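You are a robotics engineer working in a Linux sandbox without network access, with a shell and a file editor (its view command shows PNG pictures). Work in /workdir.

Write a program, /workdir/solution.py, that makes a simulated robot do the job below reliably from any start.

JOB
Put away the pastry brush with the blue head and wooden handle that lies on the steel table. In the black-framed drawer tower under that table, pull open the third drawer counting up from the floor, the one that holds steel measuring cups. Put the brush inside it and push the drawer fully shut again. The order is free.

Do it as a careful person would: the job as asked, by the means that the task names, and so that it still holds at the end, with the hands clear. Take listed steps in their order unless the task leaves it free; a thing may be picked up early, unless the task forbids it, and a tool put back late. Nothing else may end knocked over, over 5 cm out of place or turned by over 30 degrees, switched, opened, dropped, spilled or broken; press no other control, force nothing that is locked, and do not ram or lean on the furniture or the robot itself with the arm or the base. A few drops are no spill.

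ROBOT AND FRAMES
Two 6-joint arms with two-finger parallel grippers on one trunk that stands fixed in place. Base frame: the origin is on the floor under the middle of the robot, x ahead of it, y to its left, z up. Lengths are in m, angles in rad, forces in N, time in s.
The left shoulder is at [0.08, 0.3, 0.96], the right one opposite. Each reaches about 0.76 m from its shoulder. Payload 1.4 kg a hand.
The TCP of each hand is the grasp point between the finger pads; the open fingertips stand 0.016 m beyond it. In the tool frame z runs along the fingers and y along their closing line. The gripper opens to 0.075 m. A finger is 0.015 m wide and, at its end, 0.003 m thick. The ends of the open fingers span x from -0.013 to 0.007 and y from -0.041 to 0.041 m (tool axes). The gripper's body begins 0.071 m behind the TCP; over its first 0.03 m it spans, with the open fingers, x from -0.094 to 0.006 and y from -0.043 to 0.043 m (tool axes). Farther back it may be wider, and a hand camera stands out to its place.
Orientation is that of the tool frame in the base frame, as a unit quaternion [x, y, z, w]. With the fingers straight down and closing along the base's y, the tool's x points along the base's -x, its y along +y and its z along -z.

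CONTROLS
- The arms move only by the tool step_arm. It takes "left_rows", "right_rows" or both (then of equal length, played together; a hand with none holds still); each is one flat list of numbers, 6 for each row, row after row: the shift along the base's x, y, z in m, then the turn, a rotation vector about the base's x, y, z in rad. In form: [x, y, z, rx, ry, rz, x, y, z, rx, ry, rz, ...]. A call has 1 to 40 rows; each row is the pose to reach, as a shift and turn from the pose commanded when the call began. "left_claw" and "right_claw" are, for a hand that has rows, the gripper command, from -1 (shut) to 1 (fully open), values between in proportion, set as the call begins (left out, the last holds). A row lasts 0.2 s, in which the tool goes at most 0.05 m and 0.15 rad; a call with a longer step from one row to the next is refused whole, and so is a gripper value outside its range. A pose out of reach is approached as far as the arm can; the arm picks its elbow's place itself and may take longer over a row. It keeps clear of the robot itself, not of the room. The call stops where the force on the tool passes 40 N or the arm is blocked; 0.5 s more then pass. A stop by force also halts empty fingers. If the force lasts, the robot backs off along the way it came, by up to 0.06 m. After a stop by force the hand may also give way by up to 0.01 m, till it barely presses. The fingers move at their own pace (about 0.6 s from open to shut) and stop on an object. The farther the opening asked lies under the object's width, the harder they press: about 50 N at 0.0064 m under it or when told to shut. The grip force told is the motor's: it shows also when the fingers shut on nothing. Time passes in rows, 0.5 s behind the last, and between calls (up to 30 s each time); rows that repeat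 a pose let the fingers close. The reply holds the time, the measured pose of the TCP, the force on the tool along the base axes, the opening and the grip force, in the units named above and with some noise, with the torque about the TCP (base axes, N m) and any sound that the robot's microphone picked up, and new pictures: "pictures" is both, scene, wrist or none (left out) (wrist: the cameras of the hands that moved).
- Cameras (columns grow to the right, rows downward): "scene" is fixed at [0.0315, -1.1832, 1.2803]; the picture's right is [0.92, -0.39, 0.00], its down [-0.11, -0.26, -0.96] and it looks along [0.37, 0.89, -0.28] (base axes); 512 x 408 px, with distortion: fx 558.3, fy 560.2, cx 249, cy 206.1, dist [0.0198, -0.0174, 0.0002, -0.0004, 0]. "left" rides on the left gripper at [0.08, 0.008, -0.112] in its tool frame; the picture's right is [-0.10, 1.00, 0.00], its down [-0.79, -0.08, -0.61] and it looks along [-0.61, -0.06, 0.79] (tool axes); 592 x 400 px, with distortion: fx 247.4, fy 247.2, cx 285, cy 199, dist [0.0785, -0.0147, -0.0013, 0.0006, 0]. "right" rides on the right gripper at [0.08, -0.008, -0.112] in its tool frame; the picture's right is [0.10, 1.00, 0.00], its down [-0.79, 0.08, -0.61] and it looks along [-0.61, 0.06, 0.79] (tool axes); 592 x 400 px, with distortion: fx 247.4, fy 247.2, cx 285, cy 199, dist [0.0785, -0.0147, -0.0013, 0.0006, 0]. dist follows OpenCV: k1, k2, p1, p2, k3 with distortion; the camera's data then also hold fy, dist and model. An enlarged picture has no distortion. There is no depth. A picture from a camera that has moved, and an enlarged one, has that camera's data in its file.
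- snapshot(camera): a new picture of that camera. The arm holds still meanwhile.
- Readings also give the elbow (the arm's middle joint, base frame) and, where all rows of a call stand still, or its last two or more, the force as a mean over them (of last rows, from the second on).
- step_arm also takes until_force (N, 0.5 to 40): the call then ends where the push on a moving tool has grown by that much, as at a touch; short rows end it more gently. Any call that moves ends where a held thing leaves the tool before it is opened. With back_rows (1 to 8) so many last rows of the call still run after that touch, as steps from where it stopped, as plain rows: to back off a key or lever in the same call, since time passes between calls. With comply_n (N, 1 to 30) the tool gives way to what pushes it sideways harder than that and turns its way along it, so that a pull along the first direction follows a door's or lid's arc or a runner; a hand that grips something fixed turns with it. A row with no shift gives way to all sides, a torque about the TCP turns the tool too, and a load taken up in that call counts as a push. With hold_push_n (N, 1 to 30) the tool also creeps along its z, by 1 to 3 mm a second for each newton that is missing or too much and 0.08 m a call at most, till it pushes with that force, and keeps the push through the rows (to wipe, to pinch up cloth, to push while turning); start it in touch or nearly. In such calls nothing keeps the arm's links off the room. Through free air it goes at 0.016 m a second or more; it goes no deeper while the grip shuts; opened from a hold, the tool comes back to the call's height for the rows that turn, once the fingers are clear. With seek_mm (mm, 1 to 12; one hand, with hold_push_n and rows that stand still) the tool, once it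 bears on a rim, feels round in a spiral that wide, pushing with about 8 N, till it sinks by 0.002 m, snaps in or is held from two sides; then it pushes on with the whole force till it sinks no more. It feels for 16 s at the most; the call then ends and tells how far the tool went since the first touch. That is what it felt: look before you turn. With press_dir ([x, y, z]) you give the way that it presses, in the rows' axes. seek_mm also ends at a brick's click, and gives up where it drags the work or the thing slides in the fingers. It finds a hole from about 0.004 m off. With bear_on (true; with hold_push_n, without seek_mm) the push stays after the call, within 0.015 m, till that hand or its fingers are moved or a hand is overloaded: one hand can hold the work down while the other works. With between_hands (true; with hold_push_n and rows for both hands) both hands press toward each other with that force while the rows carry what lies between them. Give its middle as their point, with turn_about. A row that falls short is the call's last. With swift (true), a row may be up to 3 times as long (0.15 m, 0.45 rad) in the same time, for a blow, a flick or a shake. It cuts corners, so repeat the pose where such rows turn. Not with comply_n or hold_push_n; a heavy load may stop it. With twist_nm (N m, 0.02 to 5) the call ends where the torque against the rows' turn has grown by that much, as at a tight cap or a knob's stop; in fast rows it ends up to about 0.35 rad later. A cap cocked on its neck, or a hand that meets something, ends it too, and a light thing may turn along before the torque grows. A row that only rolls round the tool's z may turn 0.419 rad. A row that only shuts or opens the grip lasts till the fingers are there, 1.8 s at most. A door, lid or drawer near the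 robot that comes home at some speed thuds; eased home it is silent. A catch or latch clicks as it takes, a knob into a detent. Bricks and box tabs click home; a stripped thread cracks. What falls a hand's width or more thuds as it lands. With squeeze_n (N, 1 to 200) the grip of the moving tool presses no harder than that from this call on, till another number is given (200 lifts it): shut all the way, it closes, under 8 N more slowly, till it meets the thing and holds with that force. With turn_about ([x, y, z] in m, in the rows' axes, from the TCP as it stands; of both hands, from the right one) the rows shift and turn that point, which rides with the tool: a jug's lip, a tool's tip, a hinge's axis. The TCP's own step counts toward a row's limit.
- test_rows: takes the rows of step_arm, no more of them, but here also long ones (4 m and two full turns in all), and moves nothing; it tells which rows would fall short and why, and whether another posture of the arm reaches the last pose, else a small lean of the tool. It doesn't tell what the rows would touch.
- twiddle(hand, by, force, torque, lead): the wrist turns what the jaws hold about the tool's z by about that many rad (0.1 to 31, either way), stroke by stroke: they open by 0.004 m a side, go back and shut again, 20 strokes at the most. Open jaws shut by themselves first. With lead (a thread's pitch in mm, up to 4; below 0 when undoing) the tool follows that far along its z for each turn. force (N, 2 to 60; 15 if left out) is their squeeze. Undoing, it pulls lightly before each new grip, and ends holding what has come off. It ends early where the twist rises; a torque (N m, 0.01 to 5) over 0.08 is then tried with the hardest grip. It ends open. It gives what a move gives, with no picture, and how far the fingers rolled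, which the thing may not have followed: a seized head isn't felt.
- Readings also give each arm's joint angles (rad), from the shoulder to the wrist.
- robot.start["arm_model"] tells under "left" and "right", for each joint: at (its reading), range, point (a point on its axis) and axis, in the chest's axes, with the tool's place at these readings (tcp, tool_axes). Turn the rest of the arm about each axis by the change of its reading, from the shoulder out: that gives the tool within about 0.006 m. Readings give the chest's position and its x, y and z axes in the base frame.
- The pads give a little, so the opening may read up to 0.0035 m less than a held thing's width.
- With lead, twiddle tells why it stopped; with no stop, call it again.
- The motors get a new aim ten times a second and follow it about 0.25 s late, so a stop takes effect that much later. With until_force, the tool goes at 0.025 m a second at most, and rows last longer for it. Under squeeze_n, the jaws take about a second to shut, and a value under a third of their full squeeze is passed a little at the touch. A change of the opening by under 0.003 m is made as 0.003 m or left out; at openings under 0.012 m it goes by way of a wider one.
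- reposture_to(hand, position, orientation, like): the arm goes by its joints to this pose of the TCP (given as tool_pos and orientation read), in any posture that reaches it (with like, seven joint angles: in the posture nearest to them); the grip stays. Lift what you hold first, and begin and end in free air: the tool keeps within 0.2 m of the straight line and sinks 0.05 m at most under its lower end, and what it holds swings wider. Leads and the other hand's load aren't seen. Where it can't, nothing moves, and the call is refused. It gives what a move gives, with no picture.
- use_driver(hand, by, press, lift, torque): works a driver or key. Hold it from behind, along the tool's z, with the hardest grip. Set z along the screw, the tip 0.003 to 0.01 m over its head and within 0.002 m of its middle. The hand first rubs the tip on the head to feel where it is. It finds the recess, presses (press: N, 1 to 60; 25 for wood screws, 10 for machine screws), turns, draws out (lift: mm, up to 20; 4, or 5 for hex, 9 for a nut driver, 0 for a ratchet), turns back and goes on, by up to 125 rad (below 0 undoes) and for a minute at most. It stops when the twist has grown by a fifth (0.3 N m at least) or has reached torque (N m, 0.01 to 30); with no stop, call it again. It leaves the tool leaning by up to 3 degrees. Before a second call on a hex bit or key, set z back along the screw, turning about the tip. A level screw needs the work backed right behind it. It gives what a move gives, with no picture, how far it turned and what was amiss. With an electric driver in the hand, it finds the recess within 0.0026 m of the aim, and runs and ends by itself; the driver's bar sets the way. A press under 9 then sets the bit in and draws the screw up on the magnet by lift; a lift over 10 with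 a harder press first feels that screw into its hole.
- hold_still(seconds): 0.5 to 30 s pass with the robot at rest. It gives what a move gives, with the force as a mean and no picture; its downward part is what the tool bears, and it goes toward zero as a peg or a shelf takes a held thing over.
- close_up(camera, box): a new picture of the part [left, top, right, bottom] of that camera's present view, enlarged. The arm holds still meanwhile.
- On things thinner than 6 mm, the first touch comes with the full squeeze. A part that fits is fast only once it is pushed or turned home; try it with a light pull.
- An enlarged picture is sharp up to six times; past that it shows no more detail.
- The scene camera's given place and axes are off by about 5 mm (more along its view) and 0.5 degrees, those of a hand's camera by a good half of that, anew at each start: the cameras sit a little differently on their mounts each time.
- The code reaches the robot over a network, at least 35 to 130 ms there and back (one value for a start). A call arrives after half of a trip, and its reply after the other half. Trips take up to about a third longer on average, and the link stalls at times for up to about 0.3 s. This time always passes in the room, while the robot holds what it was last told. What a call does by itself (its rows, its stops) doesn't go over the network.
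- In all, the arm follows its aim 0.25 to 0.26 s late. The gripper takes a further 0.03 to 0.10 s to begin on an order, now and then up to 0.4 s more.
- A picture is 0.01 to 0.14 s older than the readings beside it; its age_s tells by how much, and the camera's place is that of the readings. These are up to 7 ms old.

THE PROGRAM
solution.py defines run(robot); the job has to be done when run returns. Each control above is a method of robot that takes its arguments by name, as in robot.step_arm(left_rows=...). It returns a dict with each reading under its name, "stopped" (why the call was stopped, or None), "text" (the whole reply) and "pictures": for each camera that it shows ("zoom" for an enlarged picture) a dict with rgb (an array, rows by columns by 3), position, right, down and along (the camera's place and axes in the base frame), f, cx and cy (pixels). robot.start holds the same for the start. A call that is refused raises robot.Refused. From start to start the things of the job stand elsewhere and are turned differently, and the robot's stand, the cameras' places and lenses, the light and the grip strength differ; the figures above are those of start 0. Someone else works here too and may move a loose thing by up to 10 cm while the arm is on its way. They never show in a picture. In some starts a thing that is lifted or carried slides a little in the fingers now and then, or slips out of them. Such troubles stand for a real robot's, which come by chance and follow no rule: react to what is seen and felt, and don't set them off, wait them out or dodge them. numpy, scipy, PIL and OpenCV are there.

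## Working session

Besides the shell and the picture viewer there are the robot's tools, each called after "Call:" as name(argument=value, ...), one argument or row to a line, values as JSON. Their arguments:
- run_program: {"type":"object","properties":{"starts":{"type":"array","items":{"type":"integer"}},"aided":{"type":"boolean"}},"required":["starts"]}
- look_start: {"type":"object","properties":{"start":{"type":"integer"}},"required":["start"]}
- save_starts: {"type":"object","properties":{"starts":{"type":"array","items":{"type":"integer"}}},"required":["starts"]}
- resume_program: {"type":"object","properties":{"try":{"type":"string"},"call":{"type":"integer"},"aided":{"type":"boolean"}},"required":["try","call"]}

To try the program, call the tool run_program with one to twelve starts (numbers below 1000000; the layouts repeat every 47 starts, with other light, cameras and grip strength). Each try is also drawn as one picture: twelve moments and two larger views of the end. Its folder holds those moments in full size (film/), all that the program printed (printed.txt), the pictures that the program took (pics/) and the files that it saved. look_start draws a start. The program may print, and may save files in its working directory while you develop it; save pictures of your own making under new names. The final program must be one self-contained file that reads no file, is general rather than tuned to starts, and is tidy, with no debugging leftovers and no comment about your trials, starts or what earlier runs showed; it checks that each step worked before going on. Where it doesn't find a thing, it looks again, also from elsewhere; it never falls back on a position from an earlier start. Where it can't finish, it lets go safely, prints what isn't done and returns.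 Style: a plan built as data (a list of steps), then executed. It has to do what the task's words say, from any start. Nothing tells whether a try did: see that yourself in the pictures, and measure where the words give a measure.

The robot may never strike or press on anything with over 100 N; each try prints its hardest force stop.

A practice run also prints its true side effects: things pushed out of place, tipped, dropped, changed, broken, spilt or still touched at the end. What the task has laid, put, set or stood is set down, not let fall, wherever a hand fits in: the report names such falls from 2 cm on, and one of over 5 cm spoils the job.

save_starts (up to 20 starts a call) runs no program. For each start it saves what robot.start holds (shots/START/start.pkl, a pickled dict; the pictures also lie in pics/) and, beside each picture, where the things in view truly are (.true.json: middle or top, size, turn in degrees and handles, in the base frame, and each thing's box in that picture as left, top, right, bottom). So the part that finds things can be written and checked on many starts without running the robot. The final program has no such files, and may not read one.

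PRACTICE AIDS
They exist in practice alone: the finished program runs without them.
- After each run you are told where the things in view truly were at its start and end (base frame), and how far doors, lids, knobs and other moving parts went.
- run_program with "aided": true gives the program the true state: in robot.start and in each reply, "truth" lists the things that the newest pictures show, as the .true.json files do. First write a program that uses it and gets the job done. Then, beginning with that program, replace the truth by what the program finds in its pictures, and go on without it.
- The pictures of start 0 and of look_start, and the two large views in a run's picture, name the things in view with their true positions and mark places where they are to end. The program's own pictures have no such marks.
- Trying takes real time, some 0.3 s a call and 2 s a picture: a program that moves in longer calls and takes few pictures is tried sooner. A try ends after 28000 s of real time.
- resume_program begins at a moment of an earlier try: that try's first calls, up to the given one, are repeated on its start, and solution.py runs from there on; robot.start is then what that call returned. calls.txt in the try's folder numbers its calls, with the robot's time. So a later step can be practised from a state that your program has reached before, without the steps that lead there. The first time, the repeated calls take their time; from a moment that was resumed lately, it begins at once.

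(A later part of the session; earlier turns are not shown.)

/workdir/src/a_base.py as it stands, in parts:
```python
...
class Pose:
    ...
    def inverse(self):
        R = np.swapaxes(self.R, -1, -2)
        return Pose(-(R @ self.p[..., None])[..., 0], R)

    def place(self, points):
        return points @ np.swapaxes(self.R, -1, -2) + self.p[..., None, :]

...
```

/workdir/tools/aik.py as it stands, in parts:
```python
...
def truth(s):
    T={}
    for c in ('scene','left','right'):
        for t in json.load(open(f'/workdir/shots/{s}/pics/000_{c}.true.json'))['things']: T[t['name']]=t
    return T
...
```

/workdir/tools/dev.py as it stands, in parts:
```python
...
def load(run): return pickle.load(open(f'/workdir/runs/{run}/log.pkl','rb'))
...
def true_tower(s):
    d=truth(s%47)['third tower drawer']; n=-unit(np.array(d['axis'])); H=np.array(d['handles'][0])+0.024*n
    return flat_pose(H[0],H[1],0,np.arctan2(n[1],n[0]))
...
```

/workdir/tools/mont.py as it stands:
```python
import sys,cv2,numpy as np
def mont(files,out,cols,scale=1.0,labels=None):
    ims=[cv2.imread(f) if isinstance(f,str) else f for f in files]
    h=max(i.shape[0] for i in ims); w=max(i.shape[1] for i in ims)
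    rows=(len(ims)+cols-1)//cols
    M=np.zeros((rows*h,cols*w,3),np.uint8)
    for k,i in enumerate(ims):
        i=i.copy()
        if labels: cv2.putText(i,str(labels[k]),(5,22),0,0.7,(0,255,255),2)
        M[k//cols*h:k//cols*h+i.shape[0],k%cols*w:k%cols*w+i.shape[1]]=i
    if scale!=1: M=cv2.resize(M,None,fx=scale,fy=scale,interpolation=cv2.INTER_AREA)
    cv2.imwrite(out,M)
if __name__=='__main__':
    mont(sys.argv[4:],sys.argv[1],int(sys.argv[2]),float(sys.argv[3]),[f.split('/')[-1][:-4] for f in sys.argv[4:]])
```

```bash
cd /workdir; cat src/b_view.py src/c_tower.py
```

```text
# ---------------------------------------------------------------- pictures

FINGER = np.array([  # tool x, distance from the pad, tool z
    [0.007, 0, 0.016], [0.007, 0.003, 0.016], [-0.008, 0, 0.016], [-0.008, 0.003, 0.016],
    [0.004, 0, -0.058], [0.004, 0.026, -0.056], [-0.062, 0, -0.040], [-0.094, 0, -0.058],
    [-0.094, 0.026, -0.058], [0.004, 0.026, -0.071], [-0.094, 0.026, -0.071]])
RAIL = np.stack(grid([-0.094, 0.006], [-0.043, 0.043], [-0.066, -0.095]), 1)


def finger(side, opening):
    return (FINGER + [0, opening / 2, 0]) * [1, side, 1]


class View:
    """A picture, its lens, and where its camera sits on the hand."""

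    def __init__(self, picture, tool, opening, mount_shift=np.zeros(3)):
        self.rgb = np.asarray(picture["rgb"])
        self.focal = np.array([picture["f"], picture.get("fy", picture["f"])])
        self.centre = np.array([picture["cx"], picture["cy"]])
        self.dist = np.array(picture.get("dist", np.zeros(5)), float)
        axes = np.c_[picture["right"], picture["down"], picture["along"]]
        camera = Pose(picture["position"], Rotation.from_matrix(axes).as_matrix())
        self.tool, self.opening = tool, opening
        self.mount = (tool.inverse() @ camera).shifted(mount_shift)
        self.grey = cv2.GaussianBlur(self.rgb.astype(np.float32).mean(2), (0, 0), 0.7)
        self.free = self._beside_gripper()

    def _beside_gripper(self):
        covered = np.zeros(self.grey.shape, np.uint8)
        fingers = [finger(s, self.opening) for s in (1, -1)]
        for part in fingers + [np.vstack([RAIL] + [f[-2:] for f in fingers])]:
            hull = cv2.convexHull(self.project(part, Pose(np.zeros(3))).astype(np.int32))
            cv2.fillConvexPoly(covered, hull, 1)
        return cv2.dilate(covered, cv2.getStructuringElement(cv2.MORPH_ELLIPSE, (15, 15))) == 0

    def project(self, points, tool):
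        camera = tool @ self.mount
        q = (points - camera.p) @ camera.R
        depth = np.maximum(q[..., 2], 1e-3)
        x, y = q[..., 0] / depth, q[..., 1] / depth
        r2 = np.minimum(x * x + y * y, 3.0)
        k1, k2, p1, p2, k3 = self.dist
        gain = 1 + r2 * (k1 + r2 * (k2 + r2 * k3))
        bent = np.stack([x * gain + 2 * p1 * x * y + p2 * (r2 + 2 * x * x),
                         y * gain + p1 * (r2 + 2 * y * y) + 2 * p2 * x * y], -1)
        return bent * self.focal + self.centre

    def on_level(self, pixels, tool, height):
        """Where the rays through these pixels meet a level plane (nan if they never do)."""
        camera = tool @ self.mount
        lens = np.array([[self.focal[0], 0, self.centre[0]], [0, self.focal[1], self.centre[1]], [0, 0, 1]])
        plain = cv2.undistortPoints(np.asarray(pixels, float).reshape(-1, 1, 2), lens, self.dist)[:, 0]
        rays = np.c_[plain, np.ones(len(plain))] @ camera.R.T
        length = (height - camera.p[2]) / rays[:, 2]
        return camera.p + rays * np.where(length > 0, length, np.nan)[:, None]

    def shows(self, pixels):
        """Which pixels lie in the picture and beside the gripper."""
        rows, columns = self.free.shape
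        u, v = pixels[..., 0], pixels[..., 1]
        inside = (u > 2) & (u < columns - 3) & (v > 2) & (v < rows - 3)
        return inside & self.free[np.clip(v, 0, rows - 1).astype(int), np.clip(u, 0, columns - 1).astype(int)]

    def edges(self, image, outline, tool, reach):
        """Look across each outline point for the steepest fall of image, going outward.

        An outline is (points, directions along it, directions outward). Gives the pixels
        found, the outward normals in the picture and the height of each fall.
        """
        points, along, outward = outline
        at = self.project(points, tool)
        tangent = unit(self.project(points + 1e-4 * along, tool) - at)
        normal = np.c_[-tangent[:, 1], tangent[:, 0]]
        normal *= np.sign(np.sum(normal * (self.project(points + 1e-4 * outward, tool) - at), 1))[:, None]
        steps = np.arange(-reach - 1, reach + 1.01, 0.25)
        probes = at[:, None] + steps[:, None] * normal[:, None]
        values = map_coordinates(image, [probes[..., 1], probes[..., 0]], order=1, mode="nearest")
        fall = values[:, :-8] - values[:, 8:]
        best = np.argmax(fall * (1 - 0.3 * (steps[4:-4] / reach) ** 2), 1)
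        height = fall[np.arange(len(at)), best] * (best > 0) * (best < fall.shape[1] - 1)
        return at + steps[best + 4][:, None] * normal, normal, height


def track(view, image, model, x, spread, reaches, least):
    """Fit unknowns x so that an outline lies on the picture's edges.

    model(x) gives (tool pose, outline, which points should show). Gives the fitted x and,
    for each point, whether it should show and whether it lies on an edge.
    """
    for reach in reaches:
        tool, outline, open_to_view = model(x)
        found, normal, height = view.edges(image, outline, tool, reach)
        expected = open_to_view & view.shows(view.project(outline[0], tool))
        used = expected & (height > least) & view.shows(found)

        def misfit(y):
            moved_tool, moved, _ = model(y)
            return np.sum((view.project(moved[0][used], moved_tool) - found[used]) * normal[used], 1)

        x = solve(misfit, x, spread, max(0.8, reach / 3), 2)
    fits = used.copy()
    fits[used] = np.abs(misfit(x)) < 1.5
    return x, expected, fits


# ---------------------------------------------------------------- the tower

def tower_outline():
    """Points round the five white fronts, and the drawer that each belongs to."""
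    rows = []
    for k, (low, high) in enumerate(FRONT_SPANS):
        for y in np.linspace(-0.135, 0.135, 19):
            rows += [(k, 0, y, low, *EY, *-EZ), (k, 0.001, y, high, *EY, *EZ)]
        for z in np.linspace(low + 0.015, high - 0.012, int((high - low) / 0.012)):
            rows += [(k, 0, s * FRONT_HALF, z, *EZ, *s * EY) for s in (1, -1)]
    rows = np.array(rows)
    return rows[:, 0].astype(int), (rows[:, 1:4], rows[:, 4:7], rows[:, 7:10])


TOWER_DRAWER, TOWER_OUTLINE = tower_outline()


def under_table_edge(points, eye):
    """Which points of the tower are not hidden from the eye by the table top."""
    if eye[0] > TABLE_FRONT:
        return np.full(len(points), eye[2] < TABLE_UNDER)
    share = (TABLE_FRONT - eye[0]) / (points[:, 0] - eye[0])
    return eye[2] + share * (points[:, 2] - eye[2]) < TABLE_UNDER


def fit_tower(view, guess, spread, reaches, drawers=range(5)):
    """The tool's true pose in the tower's frame, the edge points that fit and their share."""
    shown = np.isin(TOWER_DRAWER, drawers) & under_table_edge(TOWER_OUTLINE[0], (guess @ view.mount).p)
    least = 0.12 * np.percentile(view.grey, 97)
    x, expected, fits = track(view, view.grey, lambda x: (guess.nudged(x), TOWER_OUTLINE, shown),
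                              np.zeros(6), spread, reaches, least)
    return guess.nudged(x), fits.sum(), fits.sum() / max(expected.sum(), 1)


def bright_quadrangles(view):
    """The corners of bright four-sided patches that lie wholly in view."""
    found = []
    for share in (0.45, 0.6, 0.75):
        bright = (view.grey > share * np.percentile(view.grey, 99)).astype(np.uint8)
        for contour in cv2.findContours(bright, cv2.RETR_EXTERNAL, cv2.CHAIN_APPROX_SIMPLE)[0]:
            hull = cv2.convexHull(contour)
            corners = cv2.approxPolyDP(hull, 0.025 * cv2.arcLength(hull, True), True)[:, 0].astype(float)
            if (len(corners) == 4 and cv2.contourArea(contour) > max(300, 0.75 * cv2.contourArea(hull))
                    and view.shows(corners).all()
                    and all(np.linalg.norm(corners.mean(0) - c.mean(0)) > 4 for c in found)):
                found.append(corners)
    return found


def search_tower(view):
    """Try each bright patch as each drawer front; gives the best fit_tower result or None."""
    best = None
    for corners in bright_quadrangles(view):
        for low, high in FRONT_SPANS:
            front = np.array([[0, FRONT_HALF, low], [0, -FRONT_HALF, low],
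                              [0, -FRONT_HALF, high], [0, FRONT_HALF, high]])
            for pixels in (np.roll(c, k, 0) for c in (corners, corners[::-1]) for k in range(4)):
                rough = view.on_level(pixels, view.tool, front[:, 2])
                across = (rough[0] + rough[3] - rough[1] - rough[2]) / 2
                if not (across[1] > 0.05 and 0.2 < np.linalg.norm(across) < 0.45
                        and np.linalg.norm((rough[0] + rough[1] - rough[2] - rough[3])[:2]) < 0.2):
                    continue
                middle = rough.mean(0)
                start = flat_pose(*middle[:2], 0, np.arctan2(-across[0], across[1])).inverse() @ view.tool
                x = solve(lambda x: (view.project(front, start.nudged(x)) - pixels).ravel(),
                          np.zeros(6), [0.2, 0.2, 0.01, 0.05, 0.05, 0.5], 2.0, 6)
                if np.abs(view.project(front, start.nudged(x)) - pixels).max() > 6:
                    continue
                fit = fit_tower(view, start.nudged(x), [0.05, 0.05, 0.01, 0.05, 0.05, 0.1], (8, 6, 4, 3, 2))
                tilt = np.linalg.norm(fit[0].R[2] - view.tool.R[2])
                if (fit[1] > 70 and fit[2] > 0.55 and tilt < 0.2 and abs(fit[0].p[2] - view.tool.p[2]) < 0.04
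                        and (best is None or fit[1] > best[1])):
                    best = fit
    return best
```

```bash
cd /workdir; cat src/f_arm.py tools/dev.py tools/xlib.py tools/show.py
```

```text
# ---------------------------------------------------------------- the arms and what they could hit

UPPER_ARM, FOREARM, FOREARM_RISE, WRIST_LINK = 0.264, 0.245, 0.06, 0.0739
SHOULDER_OUT = 0.02                            # from the upright first joint to the shoulder
WRIST_TO_TCP = np.array([0.044, 0, 0.1663])    # tool axes
MOVING_JOINTS = [0, 1, 3, 4, 5, 6]
BENCH = np.array([[-0.3, -0.47, 0.795], [0.16, 0.47, 0.87]])


class Chain:
    """One arm's kinematics in the base frame.

    Joint angles q run along the last axis: swing, shoulder, elbow, wrist pitch, wrist
    yaw and roll, counted as for the right arm.
    """

    def __init__(self, start, hand):
        model = start["arm_model"][hand]
        self.signs = np.array([-SIDE[hand], 1, 1, 1, -SIDE[hand], -SIDE[hand]])
        self.base = np.r_[model["point"][0][:2], model["point"][1][2]] + start["chest position"]
        self.low, self.high = np.sort(self.counted(np.array(model["range"]).T), 0)

    def counted(self, readings):
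        return (np.asarray(readings)[..., MOVING_JOINTS] - [0, 0, 0, 0, np.pi / 2, 0]) * self.signs

    def frames(self, q):
        """The poses of the upper arm, the forearm, the wrist link and the tool."""
        swing, shoulder, elbow, pitch, yaw, roll = np.moveaxis(q, -1, 0)
        upper = Pose(self.base, euler("Z", swing)) @ Pose(SHOULDER_OUT * EX, euler("Y", shoulder))
        fore = upper @ Pose(UPPER_ARM * EZ, euler("Y", elbow))
        link = fore @ Pose([-FOREARM_RISE, 0, FOREARM], euler("Y", pitch))
        return upper, fore, link, link @ Pose(WRIST_LINK * EZ, euler("XZ", yaw, roll)) @ Pose(WRIST_TO_TCP)

    def tool(self, q):
        return self.frames(q)[-1]

    def joints(self, tool):
        """The joint angles for tool poses, and their slack: below 0 they are out of reach."""
        x, z = tool.R[..., 0], tool.R[..., 2]
        wrist = tool.p - tool.R @ WRIST_TO_TCP - self.base
        swing = np.arctan2(wrist[..., 1], wrist[..., 0])
        out = np.stack([np.cos(swing), np.sin(swing), 0 * swing], -1)
        lean = np.arctan2(np.sum(z * out, -1), z[..., 2]) % (2 * np.pi)
        r = np.hypot(wrist[..., 0], wrist[..., 1]) - SHOULDER_OUT - WRIST_LINK * np.sin(lean)
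        h = wrist[..., 2] - WRIST_LINK * np.cos(lean)
        a, b = UPPER_ARM, np.hypot(FOREARM, FOREARM_RISE)
        bend = np.arccos(np.clip((r * r + h * h - a * a - b * b) / (2 * a * b), -1, 1))
        shoulder = np.arctan2(r, h) - np.arctan2(b * np.sin(bend), a + b * np.cos(bend))
        elbow = bend + np.arctan2(FOREARM_RISE, FOREARM)
        belly = np.cos(lean)[..., None] * out - np.sin(lean)[..., None] * EZ
        q = np.stack([swing, shoulder, elbow, lean - shoulder - elbow,
                      np.arcsin(np.clip(np.sum(z * np.cross(out, EZ), -1), -1, 1)),
                      np.arctan2(np.sum(x * np.cross(z, belly), -1), np.sum(x * belly, -1))], -1)
        return q, np.minimum(self.slack(q), 15 * (a + b - np.hypot(r, h)))

    def slack(self, q):
        return np.minimum(q - self.low, self.high - q).min(-1)

    def arm_balls(self, q):
        """Balls (x, y, z, radius) that cover the arm from the upper arm to the wrist."""
        upper, fore, link, _ = self.frames(q)
        parts = [(upper, [[0, 0, z, 0.04] for z in (0.14, 0.18, 0.22, 0.264)]),
                 (fore, [[-0.03, 0, 0.02, 0.045]] + [[-0.06, 0, z, 0.038] for z in np.linspace(0.04, 0.245, 7)]),
                 (link, [[0, 0, 0.04, 0.036], [-0.058, 0, 0.07, 0.042]])]
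        return np.concatenate([carried(frame, np.array(balls)) for frame, balls in parts], -2)


def carried(pose, balls):
    centres = pose.place(balls[..., :3])
    return np.concatenate([centres, np.broadcast_to(balls[..., 3:], centres.shape[:-1] + (1,))], -1)


def finger_balls(opening):
    """Points along the edges of both fingers, as balls without radius, in tool axes."""
    edges = [(1, 5), (3, 6), (3, 8), (0, 4), (2, 6), (6, 8), (5, 8), (9, 10)]
    points = np.vstack([np.linspace(f[a], f[b], 6) for f in (finger(1, opening), finger(-1, opening))
                        for a, b in edges])
    return np.c_[points, np.zeros(len(points))]


def palm_balls():
    """Balls that cover the gripper's rail, motor and camera, in tool axes."""
    rail = [[x, y, -0.079, 0.008] for x in np.linspace(-0.086, -0.002, 5) for y in (-0.035, 0, 0.035)]
    motor = [[-0.044, 0, z, 0.031] for z in (-0.105, -0.135, -0.165)] + [[-0.08, 0, -0.098, 0.018]]
    camera = [[0.087, 0, -0.121, 0.024]] + [[x, 0, -0.122, 0.01] for x in (0.01, 0.03, 0.05)]
    return np.array(rail + motor + camera)


def box_distance(balls, boxes):
    """The least gap between any ball and any box (low corner, high corner); below 0 they overlap."""
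    gaps = np.full(balls.shape[:-2], np.inf)
    for low, high in boxes:
        beyond = np.maximum(low - balls[..., :3], balls[..., :3] - high)
        distance = np.linalg.norm(np.maximum(beyond, 0), axis=-1) + np.minimum(beyond.max(-1), 0)
        gaps = np.minimum(gaps, (distance - balls[..., 3]).min(-1))
    return gaps


def table_boxes():
    return np.array([[[TABLE_FRONT, TABLE_RIGHT, TABLE_UNDER], [1.5, TABLE_LEFT, TABLE_TOP]]])


def room_boxes():
    """The neighbouring table, the tables' legs, and the trays with the mug."""
    return np.array([[[-0.11, -1.5, TABLE_UNDER], [1.5, -0.335, 0.925]],
                     [[-0.125, -1.5, 0], [1.5, -0.265, TABLE_UNDER]],
                     [[-0.125, 0.38, 0], [-0.06, 0.43, TABLE_UNDER]],
                     [[-0.115, 0.115, TABLE_TOP], [1.5, TABLE_LEFT, 0.93]],
                     [[0, 0.135, TABLE_TOP], [1.5, TABLE_LEFT, 1.0]]])


def bar_box(k, slide=0.0):
    z, x = BAR_HEIGHTS[k], -slide
    return [[x - BAR_OUT - BAR_RADIUS, -BAR_HALF, z - BAR_RADIUS], [x, BAR_HALF, z + BAR_RADIUS]]


def tower_boxes():
    """The tower and its bars, without the third drawer."""
    return np.array([[[0, -0.178, DRAWER_RIM + 0.005], [0.4, 0.178, TABLE_UNDER]],
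                     [[0, -0.178, 0], [0.4, 0.178, DRAWER_FLOOR]],
                     [[0, -0.178, 0], [0.4, -FRONT_HALF, TABLE_UNDER]],
                     [[0, FRONT_HALF, 0], [0.4, 0.178, TABLE_UNDER]]]
                    + [bar_box(k) for k in range(5) if k != THIRD])


def drawer_block(slide):
    return np.array([[[-slide, -FRONT_HALF, 0.51], [0.4, FRONT_HALF, DRAWER_RIM]]])


def drawer_walls(slide):
    inner = FRONT_HALF - DRAWER_WALL
    return np.array([[[-slide - 0.02, -0.17, 0.5], [DRAWER_WALL - slide, 0.17, DRAWER_RIM]],
                     [[-slide, -0.17, 0.5], [0.4, -inner, DRAWER_RIM]],
                     [[-slide, inner, 0.5], [0.4, 0.17, DRAWER_RIM]]])

import sys,glob,pickle,json,time
sys.path.insert(0,'/workdir/tools')
for f in sorted(glob.glob('/workdir/src/*.py')): exec(compile(open(f).read(),f,'exec'),globals())
np.set_printoptions(precision=3,suppress=True,linewidth=170)
from aik import truth
from mont import mont
def shot(s): return pickle.load(open(f'/workdir/shots/{s}/start.pkl','rb'))
def load(run): return pickle.load(open(f'/workdir/runs/{run}/log.pkl','rb'))
def rd(o,h): return Pose(o[h+'_tool_pos'],Rotation.from_quat(o[h+'_orientation']).as_matrix())
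def mkview(o,h,**k): return View(o['pictures'][h],rd(o,h),o[h+'_gripper_width'],**k)
def true_tower(s):
    d=truth(s%47)['third tower drawer']; n=-unit(np.array(d['axis'])); H=np.array(d['handles'][0])+0.024*n
    return flat_pose(H[0],H[1],0,np.arctan2(n[1],n[0]))
def draw(view,pts,tool,im=None,col=(0,0,255)):
    if im is None: im=view.rgb[...,::-1].copy()
    for u in view.project(pts,tool):
        if np.abs(u).max()<2000: cv2.circle(im,(int(u[0]*16),int(u[1]*16)),14,col,-1,cv2.LINE_AA,4)
    return im
import numpy as np, pickle, cv2
from scipy.spatial.transform import Rotation as Rot
np.set_printoptions(precision=4,suppress=True,linewidth=170)
def rv(v): return Rot.from_rotvec(v).as_matrix()
def lg(R): return Rot.from_matrix(R).as_rotvec()
def tool(yaw,pitch,roll):
    yaw,pitch,roll=np.radians([yaw,pitch,roll])
    z=np.array([np.cos(pitch)*np.cos(yaw),np.cos(pitch)*np.sin(yaw),-np.sin(pitch)])
    y=np.array([-np.sin(yaw),np.cos(yaw),0]); x=np.cross(y,z)
    return np.c_[x,y,z]@rv([0,0,roll])
class X:
    def __init__(s,robot):
        s.r=robot; s.last=dict(robot.start); s.log=[('start',{},robot.start)]
    def call(s,name,**k):
        o=getattr(s.r,name)(**k); s.log.append((name,k,o)); s.last.update({a:b for a,b in o.items()}); return o
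    def pose(s,h):
        return np.array(s.last[h+'_tool_pos']),Rot.from_quat(s.last[h+'_orientation']).as_matrix()
    def rows(s,h,p,R,v=0.03,w=0.12):
        p0,R0=s.pose(h); d=np.array(p)-p0; a=lg(R@R0.T)
        n=int(min(40,max(1,np.ceil(np.linalg.norm(d)/v),np.ceil(np.linalg.norm(a)/w))))
        return [float(x) for k in range(1,n+1) for x in np.r_[d,a]*k/n]
    def move(s,h,p,R,v=0.03,w=0.12,claw=None,**k):
        if claw is not None: k[h+'_claw']=claw
        o=s.call('step_arm',**{h+'_rows':s.rows(h,p,R,v,w)},**k)
        s.rep(h,o,p,R); return o
    def rep(s,h,o,p=None,R=None):
        p1,R1=s.pose(h)
        print(len(s.log)-1,h,'t%.1f'%o['t'],'pos',p1,'err',None if p is None else (p1-p)*1000,None if p is None else np.round(np.degrees(lg(R1@R.T)),1),'F',o[h+'_ft_force'],'w',o[h+'_gripper_width'],o[h+'_grip_force'],'q',o[h+'_joint angles'],o['stopped'])
    def test(s,h,p,R):
        o=s.r.test_rows(**{h+'_rows':s.rows(h,p,R)}); print('TEST',h,p,o['text']); return o
    def claw(s,h,c,n=3,**k):
        o=s.call('step_arm',**{h+'_rows':[0.0]*6*n,h+'_claw':c},**k); s.rep(h,o); return o
    def save(s): pickle.dump(s.log,open('log.pkl','wb'))
import sys,os; sys.path.insert(0,'/workdir/tools')
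from cam import *
from mont import mont
# usage: show.py cols scale run:call[:cam] ...
ims=[];lab=[];C={}
for a in sys.argv[3:]:
    r,i,*c=a.split(':')
    if r not in C: C[r]=load(r)
    P=C[r][int(i)][2].get('pictures',{})
    for k in (c or [k for k in P if k!='scene']):
        if k in P: ims.append(P[k]['rgb'][...,::-1]); lab.append(a+' '+k)
if os.path.exists('/workdir/view/a.png'): os.remove('/workdir/view/a.png')
mont(ims,'/workdir/view/a.png',int(sys.argv[1]),float(sys.argv[2]),lab)
```

```bash
cd /workdir; cat exp5.py; cat exp4.py; cat tools/aik.py tools/mont.py tools/pullplan.py; ls shots/0 shots/0/pics; cat shots/0/pics/*scene*.true.json | head -c 5000
```

```text
def run(robot):
    x=X(robot)
    def B(): return [t for t in x.last['truth'] if t['name']=='pastry brush' and t['centre'][2]>0.8]
    try:
        x.move('right',[0.42,-0.25,0.99],tool(10,70,0),claw=-1)
        x.move('right',[0.60,-0.19,0.98],tool(12,45,-40))
        R=tool(12,40,-75)
        x.move('right',[0.66,-0.2,0.94],R,pictures='both')
        # stiffness on the bare table
        for k in range(12):
            o=x.call('step_arm',right_rows=[0,0,-0.002,0,0,0,0,0,-0.004,0,0,0]); x.rep('right',o)
            if o['stopped']: break
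        x.move('right',[0.66,-0.2,0.95],R)
        x.move('right',[0.675,-0.152,0.945],R)
        x.move('right',[0.675,-0.152,0.94],R,pictures='both'); print(B())
        o=x.call('step_arm',right_rows=[v for k in range(1,13) for v in(0,0,-0.003*k,0,0,0)],until_force=6,pictures='both'); x.rep('right',o); print(B())
        o=x.call('step_arm',right_rows=[0,0,-0.002,0,0,0,0,0,-0.004,0,0,0]); x.rep('right',o)
        o=x.call('step_arm',right_rows=[v for k in range(1,13) for v in(-0.005*k,-0.001*k,0,0,0,0)],pictures='both'); x.rep('right',o); print(B())
    finally: x.save()
def zoom(x,P,half):
    p=x.r.start['pictures']['scene']; d=np.array(P)-p['position']; z=d@p['along']
    u=p['cx']+p['f']*(d@p['right'])/z; v=p['cy']+p['f']*(d@p['down'])/z; s=half*p['f']/z
    x.call('close_up',camera='scene',box=[int(max(0,u-s*1.25)),int(max(0,v-s)),int(min(512,u+s*1.25)),int(min(408,v+s))])
def run(robot):
    x=X(robot)
    try:
        c=robot.start['pictures']['scene']['position']; print(c)
        p=np.array([0.36,-0.3,0.91])
        az=np.degrees(np.arctan2(p[1]-c[1],p[0]-c[0]))
        x.move('right',p,tool(az-90,90,0),claw=-0.45)
        zoom(x,p+[0.03,0,0.07],0.11)
        zoom(x,p+[0,0,0.15],0.2)
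        x.move('right',p,tool(az,90,0))
        zoom(x,p+[0,0,0.07],0.11)
        x.claw('right',1)
        zoom(x,p+[0,0,0.07],0.11)
        x.move('right',[0.42,-0.25,0.99],tool(10,70,0))
        x.move('right',[0.58,-0.18,1.0],tool(12,55,0),pictures='wrist')
        x.move('right',[0.68,-0.165,0.99],tool(12,30,-80),pictures='both')
        x.call('close_up',camera='right',box=[150,0,450,200])
    finally: x.save()
import numpy as np, pickle, json
from scipy.spatial.transform import Rotation as Rot
np.set_printoptions(precision=3,suppress=True,linewidth=170)
def rv(v): return Rot.from_rotvec(v).as_matrix()
def truth(s):
    T={}
    for c in ('scene','left','right'):
        for t in json.load(open(f'/workdir/shots/{s}/pics/000_{c}.true.json'))['things']: T[t['name']]=t
    return T
RNG=np.array([[-2.58,3.02],[-1.536,2.059],[0.035,3.054],[-1.536,1.536],[0.035,3.107],[-2.059,2.059]])
def ik(p,R,side):
    """side +1 left, -1 right. returns q (..,6), margin of reach, joints' places"""
    p=np.asarray(p,float); x=R[...,0]; z=R[...,2]
    W=p-0.1663*z-0.044*x-np.array([0.06,0.3*side,0.96])
    az=np.arctan2(W[...,1],W[...,0]); e=np.stack([np.cos(az),np.sin(az),0*az],-1); n=np.stack([-np.sin(az),np.cos(az),0*az],-1)
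    zr=np.sum(z*e,-1); zn=np.sum(z*n,-1); pit=np.arctan2(-z[...,2],zr)
    r=np.hypot(W[...,0],W[...,1])-0.02-0.0739*np.cos(pit); h=W[...,2]+0.0739*np.sin(pit)
    D=np.hypot(r,h); a=0.264; b=np.hypot(0.245,0.06); off=np.arctan2(0.06,0.245)
    bend=np.arccos(np.clip((D*D-a*a-b*b)/(2*a*b),-1,1))
    q2=np.arctan2(r,h)-np.arctan2(b*np.sin(bend),a+b*np.cos(bend)); q3=bend+off
    q4=pit+np.pi/2-q2-q3
    up=np.sin(pit)[...,None]*e+np.cos(pit)[...,None]*np.array([0,0,1.])
    q6=np.arctan2(np.sum(x*np.cross(z,-up),-1),np.sum(x*-up,-1))
    q=np.stack([-side*az,q2,q3,q4,np.pi/2+side*np.arcsin(np.clip(zn,-1,1)),-side*q6],-1)
    return q,a+b-D
def margin(p,R,side):
    q,m=ik(p,R,side)
    return np.minimum(np.minimum(q-RNG[:,0],RNG[:,1]-q).min(-1)/0.08,m/0.006)
def hand_pts(w):
    P=[]
    for s in(-1,1):
        P+=[[x,s*y,0.016] for x in(-0.008,0.007) for y in(w/2,w/2+0.003)]
        P+=[[-0.005,s*(w/2+0.034),-0.053],[-0.085,s*(w/2+0.01),-0.06],[-0.094,s*0.05,-0.071],[0.006,s*0.05,-0.071]]
    P+=[[0.08+a,b,-0.112+c] for a in(-0.018,0.018) for b in(-0.025,0.025) for c in(-0.018,0.018)]
    return np.array(P)
import sys,cv2,numpy as np
def mont(files,out,cols,scale=1.0,labels=None):
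    ims=[cv2.imread(f) if isinstance(f,str) else f for f in files]
    h=max(i.shape[0] for i in ims); w=max(i.shape[1] for i in ims)
    rows=(len(ims)+cols-1)//cols
    M=np.zeros((rows*h,cols*w,3),np.uint8)
    for k,i in enumerate(ims):
        i=i.copy()
        if labels: cv2.putText(i,str(labels[k]),(5,22),0,0.7,(0,255,255),2)
        M[k//cols*h:k//cols*h+i.shape[0],k%cols*w:k%cols*w+i.shape[1]]=i
    if scale!=1: M=cv2.resize(M,None,fx=scale,fy=scale,interpolation=cv2.INTER_AREA)
    cv2.imwrite(out,M)
if __name__=='__main__':
    mont(sys.argv[4:],sys.argv[1],int(sys.argv[2]),float(sys.argv[3]),[f.split('/')[-1][:-4] for f in sys.argv[4:]])
import sys; sys.path.insert(0,'tools')
from aik import *
def hR(yaw,sig,th,psi):
    th,psi=np.broadcast_arrays(np.radians(th),np.radians(psi)); sh=th.shape
    B=np.c_[[0,sig,0],[0,0,sig],[1,0,0]].astype(float)  # x=sig*left, y=sig*up, z=in
    R=Rot.from_euler('ZYZ',np.c_[np.full(th.size,yaw),th.ravel(),psi.ravel()]).as_matrix()@B
    return R.reshape(sh+(3,3))
if __name__=='__main__':
  seen=set()
  for s in range(37):
    d=truth(s)['third tower drawer']; H=np.array(d['handles'][0]); n=-np.array(d['axis']); n/=np.linalg.norm(n); yaw=np.arctan2(n[1],n[0]); l=np.array([-n[1],n[0],0])
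    if tuple(H) in seen: continue
    seen.add(tuple(H)); print(s,H)
    for side in(1,-1):
      for sig in(-1,1):
        for v in (0,0.04*side if s!=25 else -0.05):
          out=[]
          for psi in range(-45,46,15):
            th=np.arange(0,91,5); R=hR(yaw,sig,th,psi)
            o=''
            for op in(0,0.14,0.27):
                ok=margin(H+v*l-op*n,R,side)>=1
                o+='%d-%d,'%(th[ok].min(),th[ok].max()) if ok.any() else 'x,'
            if o[0]!='x' and o[-2]!='x': out.append('%d:%s'%(psi,o))
          if out: print('   side',side,'sig',sig,'v',v,' '.join(out))
shots/0:
pics
start.pkl

shots/0/pics:
000_left.json
000_left.png
000_left.true.json
000_right.json
000_right.png
000_right.true.json
000_scene.json
000_scene.png
000_scene.true.json
{"time_s": 0.0, "things": [{"name": "third tower drawer", "centre": [0.8, 0.086, 0.541], "handles": [[0.599, 0.086, 0.59]], "moves": "slides", "axis": [-1.0, 0.0, 0.0], "now": 0.0, "shut_open": [0.0, 0.27], "box": [248, 272, 381, 353]}, {"name": "pastry brush", "centre": [0.577, -0.137, 0.906], "size": [0.206, 0.036, 0.011], "yaw": 14.0, "tilt": 0, "foot_top_z": [0.9, 0.911], "handles": [[0.54, -0.147, 0.905]], "box": [299, 204, 332, 218]}, {"name": "small tray", "centre": [0.681, 0.435, 0.912], "size": [0.235, 0.27, 0.024], "yaw": -93.0, "tilt": 0, "foot_top_z": [0.9, 0.924], "box": [197, 148, 258, 173]}, {"name": "mug", "centre": [0.741, 0.376, 0.948], "size": [0.109, 0.07, 0.088], "yaw": -90.0, "tilt": 0, "foot_top_z": [0.904, 0.992], "handles": [[0.741, 0.329, 0.954]], "box": [252, 138, 269, 164]}, {"name": "glass jar", "centre": [0.65, -0.38, 0.58], "size": [0.084, 0.082, 0.13], "yaw": -90.0, "tilt": 0, "foot_top_z": [0.515, 0.645], "box": [357, 362, 401, 419]}]}
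```

View /workdir/start0/pics/000_scene.png

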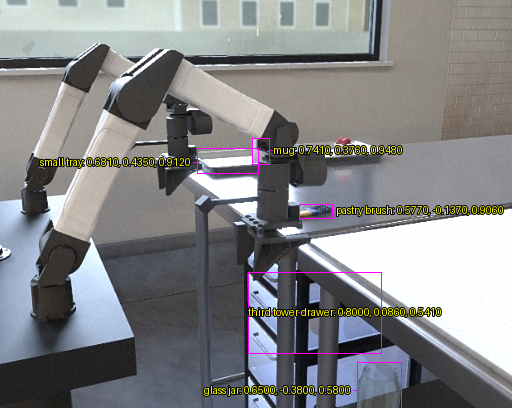

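View /workdir/start0/pics/000_right.png

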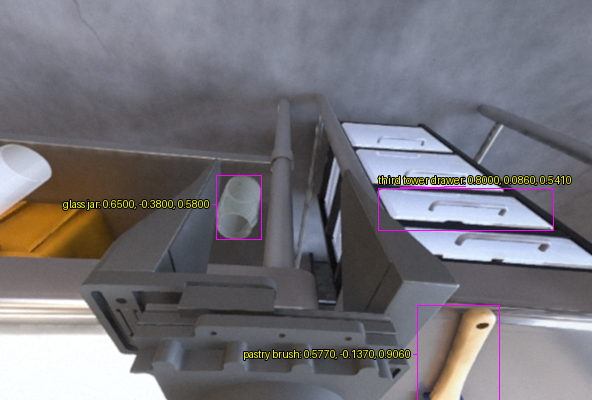

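```bash
cd /workdir; cat > tools/t_list.py <<'E'
from dev import *
for s in range(37):
    T=true_tower(s); b=truth(s).get('pastry brush')
    if b is None: print(s,'none'); continue
    c=np.array(b['centre']); l=T.inverse().place(c[None])[0]
    d=c[:2]-[0.06,-0.3]; dl=c[:2]-[0.06,0.3]
    print(s,'T',T.p[:2],'brush base',c[:2],'tower',l[:2],'yaw',b['yaw'],'rR %.2f az %.0f rL %.2f'%(np.hypot(*d),np.degrees(np.arctan2(d[1],d[0])),np.hypot(*dl)), 'z',c[2])
E
cd tools; python t_list.py
```

```text
0 T [0.623 0.086] brush base [ 0.577 -0.137] tower [-0.046 -0.223] yaw 14.0 rR 0.54 az 17 rL 0.68 z 0.906
1 T [0.673 0.036] brush base [ 0.649 -0.201] tower [-0.024 -0.237] yaw -23.0 rR 0.60 az 10 rL 0.77 z 0.906
2 T [ 0.623 -0.014] brush base [ 0.699 -0.191] tower [ 0.076 -0.177] yaw 15.0 rR 0.65 az 10 rL 0.81 z 0.906
3 T [ 0.623 -0.114] brush base [ 0.761 -0.156] tower [ 0.138 -0.042] yaw 149.0 rR 0.72 az 12 rL 0.84 z 0.906
4 T [0.673 0.036] brush base [ 0.696 -0.192] tower [ 0.023 -0.228] yaw -46.0 rR 0.65 az 10 rL 0.80 z 0.906
5 T [0.623 0.036] brush base [ 0.693 -0.152] tower [ 0.07  -0.188] yaw -180.0 rR 0.65 az 13 rL 0.78 z 0.906
6 T [0.623 0.036] brush base [ 0.575 -0.174] tower [-0.048 -0.21 ] yaw -101.0 rR 0.53 az 14 rL 0.70 z 0.906
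7 T [0.623 0.086] brush base [0.736 0.021] tower [ 0.113 -0.065] yaw 111.0 rR 0.75 az 25 rL 0.73 z 0.906
8 T [0.673 0.036] brush base [ 0.677 -0.162] tower [ 0.004 -0.198] yaw -169.0 rR 0.63 az 13 rL 0.77 z 0.906
9 T [0.673 0.036] brush base [ 0.65  -0.108] tower [-0.023 -0.144] yaw -125.0 rR 0.62 az 18 rL 0.72 z 0.906
10 T [0.673 0.036] brush base [ 0.668 -0.154] tower [-0.005 -0.19 ] yaw 29.0 rR 0.63 az 14 rL 0.76 z 0.906
11 T [0.623 0.036] brush base [ 0.588 -0.089] tower [-0.035 -0.125] yaw 133.0 rR 0.57 az 22 rL 0.66 z 0.906
12 T [0.623 0.136] brush base [0.652 0.09 ] tower [ 0.029 -0.046] yaw 180.0 rR 0.71 az 33 rL 0.63 z 0.906
13 T [0.673 0.086] brush base [ 0.682 -0.192] tower [ 0.009 -0.278] yaw -25.0 rR 0.63 az 10 rL 0.79 z 0.906
14 T [0.623 0.086] brush base [ 0.611 -0.162] tower [-0.012 -0.248] yaw 41.0 rR 0.57 az 14 rL 0.72 z 0.906
15 T [0.673 0.036] brush base [ 0.604 -0.163] tower [-0.069 -0.199] yaw 75.0 rR 0.56 az 14 rL 0.71 z 0.906
16 T [0.673 0.036] brush base [ 0.673 -0.189] tower [ 0.    -0.225] yaw 164.0 rR 0.62 az 10 rL 0.78 z 0.906
17 T [0.673 0.036] brush base [ 0.609 -0.191] tower [-0.064 -0.227] yaw -9.0 rR 0.56 az 11 rL 0.74 z 0.906
18 T [0.623 0.086] brush base [ 0.567 -0.106] tower [-0.056 -0.192] yaw -174.0 rR 0.54 az 21 rL 0.65 z 0.906
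19 T [0.673 0.086] brush base [0.626 0.018] tower [-0.047 -0.068] yaw 173.0 rR 0.65 az 29 rL 0.63 z 0.906
20 T [0.723 0.086] brush base [ 0.659 -0.025] tower [-0.064 -0.111] yaw 40.0 rR 0.66 az 25 rL 0.68 z 0.906
21 T [0.673 0.036] brush base [ 0.618 -0.113] tower [-0.055 -0.149] yaw 119.0 rR 0.59 az 19 rL 0.69 z 0.906
22 T [0.673 0.086] brush base [ 0.694 -0.118] tower [ 0.021 -0.204] yaw -27.0 rR 0.66 az 16 rL 0.76 z 0.906
23 T [0.623 0.086] brush base [ 0.619 -0.036] tower [-0.004 -0.122] yaw 40.0 rR 0.62 az 25 rL 0.65 z 0.906
24 T [0.623 0.036] brush base [ 0.571 -0.082] tower [-0.052 -0.118] yaw 32.0 rR 0.56 az 23 rL 0.64 z 0.906
25 T [ 0.784 -0.238] brush base [ 0.711 -0.511] tower [ 0.141 -0.245] yaw -79.0 rR 0.68 az -18 rL 1.04 z 0.906
26 T [ 0.673 -0.064] brush base [ 0.65  -0.181] tower [-0.023 -0.117] yaw -51.0 rR 0.60 az 11 rL 0.76 z 0.906
27 T [ 0.623 -0.014] brush base [ 0.667 -0.079] tower [ 0.044 -0.065] yaw 120.0 rR 0.65 az 20 rL 0.72 z 0.906
28 T [0.623 0.086] brush base [0.617 0.004] tower [-0.006 -0.082] yaw 4.0 rR 0.63 az 29 rL 0.63 z 0.906
29 T [ 0.623 -0.014] brush base [ 0.719 -0.127] tower [ 0.096 -0.113] yaw -168.0 rR 0.68 az 15 rL 0.79 z 0.906
30 T [0.673 0.086] brush base [ 0.649 -0.008] tower [-0.024 -0.094] yaw -82.0 rR 0.66 az 26 rL 0.66 z 0.906
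31 T [0.673 0.036] brush base [ 0.657 -0.171] tower [-0.016 -0.207] yaw 63.0 rR 0.61 az 12 rL 0.76 z 0.906
32 T [0.673 0.086] brush base [ 0.597 -0.053] tower [-0.076 -0.139] yaw 120.0 rR 0.59 az 25 rL 0.64 z 0.906
33 T [0.623 0.086] brush base [ 0.706 -0.143] tower [ 0.083 -0.229] yaw -69.0 rR 0.66 az 14 rL 0.78 z 0.906
34 T [ 0.623 -0.014] brush base [ 0.718 -0.111] tower [ 0.095 -0.097] yaw 130.0 rR 0.68 az 16 rL 0.78 z 0.906
35 T [0.723 0.086] brush base [ 0.8   -0.128] tower [ 0.077 -0.214] yaw -131.0 rR 0.76 az 13 rL 0.85 z 0.906
36 T [ 0.623 -0.014] brush base [ 0.627 -0.034] tower [ 0.004 -0.02 ] yaw 64.0 rR 0.63 az 25 rL 0.66 z 0.906
```

```bash
cd /workdir; cut -c1-200 runs/007_start5/printed.txt; ls runs/007_start5; python - <<'E'
import pickle
L=pickle.load(open('/workdir/runs/007_start5/log.pkl','rb'))
print(L[5][2]['text']); print(L[0][2].keys()); print(L[0][2]['arm_model']['right'])
E
```

```text
1 right t1.4 pos [ 0.4186 -0.2516  0.9845] err [-1.4 -1.6 -5.5] [-0.1  0.9 -0.6] F [2.6, -0.5, 0.5] w 0.0 34.3 q [0.131, 0.201, 0.0, 1.581, 1.026, 1.557, -0.031] None
2 right t3.5 pos [ 0.5983 -0.1917  0.9856] err [-1.7 -1.7  5.6] [ 0.1 -0.1  0.4] F [0.2, 0.1, 1.4] w 0.0 34.6 q [0.257, 0.52, 0.0, 1.332, 0.503, 1.6, -0.668] None
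3 right t5.3 pos [ 0.663  -0.1958  0.9471] err [3.  4.2 7.1] [ 0.4 -0.6  0.6] F [-0.4, 0.7, 1.7] w 0.0 34.5 q [0.244, 0.684, 0.0, 1.349, 0.225, 1.588, -1.29] None
4 right t6.2 pos [ 0.6635 -0.1956  0.9452] err None None F [-1.3, 0.2, 1.7] w 0.0 34.4 q [0.244, 0.688, 0.0, 1.356, 0.209, 1.588, -1.29] None
5 right t7.2 pos [ 0.6633 -0.1962  0.9408] err None None F [-0.4, -0.5, 1.8] w 0.0 34.8 q [0.244, 0.689, 0.0, 1.368, 0.195, 1.587, -1.29] None
6 right t8.1 pos [ 0.6629 -0.1959  0.9363] err None None F [1.1, -0.1, 2.9] w 0.0 34.7 q [0.244, 0.695, 0.0, 1.379, 0.183, 1.588, -1.29] None
7 right t9.1 pos [ 0.6631 -0.1959  0.9323] err None None F [0.3, 1.1, 1.8] w 0.0 34.4 q [0.244, 0.698, 0.0, 1.388, 0.169, 1.587, -1.29] None
8 right t10.0 pos [ 0.6629 -0.1959  0.9273] err None None F [0.2, 0.4, 2.0] w 0.0 34.7 q [0.244, 0.705, 0.0, 1.398, 0.155, 1.587, -1.29] None
9 right t11.0 pos [ 0.6631 -0.196   0.9241] err None None F [0.4, 0.2, 1.6] w 0.0 34.7 q [0.244, 0.709, 0.0, 1.405, 0.143, 1.587, -1.29] None
10 right t11.9 pos [ 0.6632 -0.1961  0.9197] err None None F [-0.3, 0.3, 0.9] w 0.0 34.8 q [0.244, 0.714, 0.0, 1.412, 0.131, 1.587, -1.29] None
11 right t12.9 pos [ 0.6635 -0.1959  0.9164] err None None F [1.6, -0.6, 2.1] w 0.0 34.3 q [0.244, 0.719, 0.0, 1.419, 0.115, 1.587, -1.29] None
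12 right t13.8 pos [ 0.664  -0.196   0.9134] err None None F [0.8, 1.1, 1.8] w 0.0 34.8 q [0.244, 0.726, 0.0, 1.422, 0.105, 1.587, -1.29] None
13 right t14.8 pos [ 0.6637 -0.196   0.9087] err None None F [0.3, -0.4, 1.6] w 0.0 34.0 q [0.244, 0.731, 0.0, 1.431, 0.094, 1.587, -1.29] None
14 right t15.7 pos [ 0.6633 -0.196   0.9049] err None None F [0.0, 0.6, 2.0] w 0.0 35.0 q [0.244, 0.737, 0.0, 1.44, 0.08, 1.587, -1.29] None
15 right t16.7 pos [ 0.6635 -0.1959  0.9003] err None None F [0.0, 0.3, 2.4] w 0.0 34.9 q [0.244, 0.744, 0.0, 1.447, 0.066, 1.587, -1.29] None
16 right t17.6 pos [ 0.6587 -0.1987  0.9301] err [ -1.3   1.3 -19.9] [-0.5  1.6  0.3] F [-4.3, -0.5, -2.8] w 0.0 34.2 q [0.244, 0.702, 0.0, 1.363, 0.234, 1.593, -1.292] None
17 right t18.6 pos [ 0.6763 -0.1541  0.9622] err [ 1.3 -2.1 17.2] [ 0.4 -1.7  0.3] F [-4.0, -1.2, 0.3] w 0.0 34.6 q [0.319, 0.771, 0.0, 1.155, 0.314, 1.655, -1.244] None
18 right t19.4 pos [ 0.6757 -0.1539  0.9412] err [ 0.7 -1.9  1.2] [-0.1 -0.1 -0.2] F [-4.0, -1.9, 0.9] w 0.0 34.4 q [0.321, 0.803, 0.0, 1.162, 0.305, 1.658, -1.236] None
[{'name': 'pastry brush', 'centre': [0.693, -0.152, 0.906], 'size': [0.206, 0.036, 0.011], 'yaw': -180.0, 'tilt': 0, 'foot_top_z': [0.9, 0.911], 'handles': [[0.732, -0.152, 0.905]]}]
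19 right t20.7 pos [ 0.6745 -0.1535  0.9343] err None None F [-2.6, -0.8, -1.0] w 0.0 34.8 q [0.323, 0.808, 0.0, 1.178, 0.293, 1.658, -1.236] stopped in row 4 (right hand): the force on the tool chang
[{'name': 'pastry brush', 'centre': [0.693, -0.152, 0.906], 'size': [0.206, 0.036, 0.011], 'yaw': -180.0, 'tilt': 0, 'foot_top_z': [0.9, 0.911], 'handles': [[0.732, -0.152, 0.905]]}]
20 right t21.7 pos [ 0.6742 -0.1535  0.9354] err None None F [-1.3, -1.0, 0.6] w 0.0 34.4 q [0.323, 0.808, 0.0, 1.169, 0.302, 1.662, -1.232] None
21 right t24.6 pos [ 0.6147 -0.1647  0.9276] err None None F [5.6, 0.8, 1.1] w 0.0 34.4 q [0.34, 0.581, 0.0, 1.574, 0.143, 1.67, -1.222] None
[{'name': 'pastry brush', 'centre': [0.693, -0.152, 0.906], 'size': [0.206, 0.036, 0.011], 'yaw': -180.0, 'tilt': 0, 'foot_top_z': [0.9, 0.911], 'handles': [[0.732, -0.152, 0.905]]}]
calls.txt
film
film.png
log.pkl
pics
printed.txt
solution.py
t: 7.2
left_tool_pos: [0.3957, 0.2974, 0.887]
left_orientation: [0.004, 1.0, -0.004, -0.002]
left_ft_force: [-0.3, -0.2, 0.5]
left_moment: [0.02, 0.01, 0.03]
left_gripper_width: 0.075
left_grip_force: 0.0
left_joint angles: [0.005, 0.464, 0.0, 1.623, 1.058, 1.562, -0.005]
left_elbow: [0.1981, 0.299, 1.1958]
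right_tool_pos: [0.6633, -0.1962, 0.9408]
right_orientation: [-0.624, 0.653, -0.221, 0.368]
right_ft_force: [-0.4, -0.5, 1.8]
right_moment: [0.0, 0.08, -0.02]
right_gripper_width: 0.0
right_grip_force: 34.8
right_joint angles: [0.244, 0.689, 0.0, 1.368, 0.195, 1.587, -1.29]
right_elbow: [0.2421, -0.2549, 1.1641]
right joints allow a turn about the tool's z of: [3.316, -0.698]
chest position: [0.0, -0.0001, 0.9598]
chest axes: [[1.0, 0.0, 0.0], [0.0, 1.0, 0.0], [0.0, 0.0, 1.0]]
dict_keys(['stopped', 'text', 't', 'left_tool_pos', 'left_orientation', 'left_ft_force', 'left_moment', 'left_gripper_width', 'left_grip_force', 'left_joint angles', 'left_elbow', 'right_tool_pos', 'right_orientation', 'right_ft_force', 'right_moment', 'right_gripper_width', 'right_grip_force', 'right_joint angles', 'right_elbow', 'chest position', 'chest axes', 'truth', 'pictures', 'arm_model'])
{'at': [0.00489, 0.46897, 0.0, 1.62926, 1.05784, 1.57656, -0.00436], 'range': [[-2.58309, 3.01942], [-1.53589, 2.05949], [0.0, 0.0], [0.03491, 3.05433], [-1.53589, 1.53589], [0.03491, 3.10669], [-2.05949, 2.05949]], 'point': [[0.06, -0.3, -0.0409], [0.08, -0.2999, 0.0], [0.08, -0.2999, 0.0], [0.1993, -0.2993, 0.2355], [0.4412, -0.2981, 0.164], [0.4797, -0.2979, 0.0895], [0.4397, -0.2983, 0.0547]], 'axis': [[0.0, 0.0, 1.0], [-0.005, 1.0, 0.0], [0.0, 0.0, 0.0], [-0.005, 1.0, 0.0], [-0.005, 1.0, 0.0], [-0.9999, -0.005, 0.0144], [-0.0143, -0.0057, -0.9999]], 'slides': [False, False, False, False, False, False, False], 'tcp': [0.3938, -0.2995, -0.0756], 'tool_axes': [[-0.9999, -0.0093, 0.0144], [-0.0093, 0.9999, -0.0056], [-0.0143, -0.0057, -0.9999]]}
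```

```bash
cd /workdir; python tools/show.py 2 1.0 006_start5:10 006_start5:11 006_start5:12 007_start5:3 2>&1 | tail -3; python - <<'E'
import pickle
L=pickle.load(open('/workdir/runs/006_start5/log.pkl','rb'))
for i,(n,k,o) in enumerate(L): print(i,n,list(o.get('pictures',{}).keys()))
E
```

```text
    P=C[r][int(i)][2].get('pictures',{})
      ~~~~^^^^^^^^
IndexError: list index out of range
0 start ['scene', 'right', 'left']
1 step_arm []
2 close_up ['zoom']
3 close_up ['zoom']
4 step_arm []
5 close_up ['zoom']
6 step_arm []
7 close_up ['zoom']
8 step_arm []
9 step_arm ['right']
10 step_arm ['scene', 'right']
11 close_up ['zoom']
```

```bash
cd /workdir; df -h . | tail -1; du -sh runs shots; ls runs/007_start5/pics; cat runs/007_start5/calls.txt | cut -c1-150 | head -8; cat runs/007_start5/pics/*right.json | head -c 1200; python tools/show.py 2 1.0 006_start5:9 006_start5:10 007_start5:3 007_start5:18
```

```text
/dev/vda        252G  1.6G   80G   2% /
119M	runs
107M	shots
000_left.json
000_left.png
000_right.json
000_right.png
000_scene.json
000_scene.png
003_right.json
003_right.png
003_scene.json
003_scene.png
020_right.json
020_right.png
020_scene.json
020_scene.png
021_right.json
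021_right.png
021_scene.json
021_scene.png
023_right.json
023_right.png
023_scene.json
023_scene.png
1 1.4 s step_arm
2 3.5 s step_arm
3 5.3 s step_arm
4 6.2 s step_arm
5 7.2 s step_arm
6 8.1 s step_arm
7 9.1 s step_arm
8 10.0 s step_arm
{"position": [0.3152, -0.3071, 0.9968], "right": [-0.107, 0.9943, -0.0048], "down": [0.7943, 0.0884, 0.6011], "along": [0.5981, 0.0605, -0.7992], "f": 247.4, "cx": 285.0, "cy": 199.0, "fy": 247.2, "dist": [0.0785, -0.0147, -0.0013, 0.0006, 0], "model": "radial", "age_s": 0.031}{"position": [0.5878, -0.2937, 1.0072], "right": [-0.6472, 0.0257, -0.762], "down": [-0.5518, 0.6739, 0.4914], "along": [0.5262, 0.7384, -0.4219], "f": 247.4, "cx": 285.0, "cy": 199.0, "fy": 247.2, "dist": [0.0785, -0.0147, -0.0013, 0.0006, 0], "model": "radial", "age_s": 0.046}{"position": [0.5998, -0.2505, 1.0026], "right": [-0.6527, 0.0294, -0.7571], "down": [-0.5391, 0.684, 0.4913], "along": [0.5323, 0.7288, -0.4306], "f": 247.4, "cx": 285.0, "cy": 199.0, "fy": 247.2, "dist": [0.0785, -0.0147, -0.0013, 0.0006, 0], "model": "radial", "age_s": 0.024}{"position": [0.5993, -0.2502, 0.9961], "right": [-0.6579, 0.0266, -0.7526], "down": [-0.5371, 0.6839, 0.4937], "along": [0.5279, 0.7291, -0.4357], "f": 247.4, "cx": 285.0, "cy": 199.0, "fy": 247.2, "dist": [0.0785, -0.0147, -0.0013, 0.0006, 0], "model": "radial", "age_s": 0.044}{"position": [0.5407, -0.2608, 0.9915], "right": [-0.6721, 0.0234, -0.7401], "down":
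```

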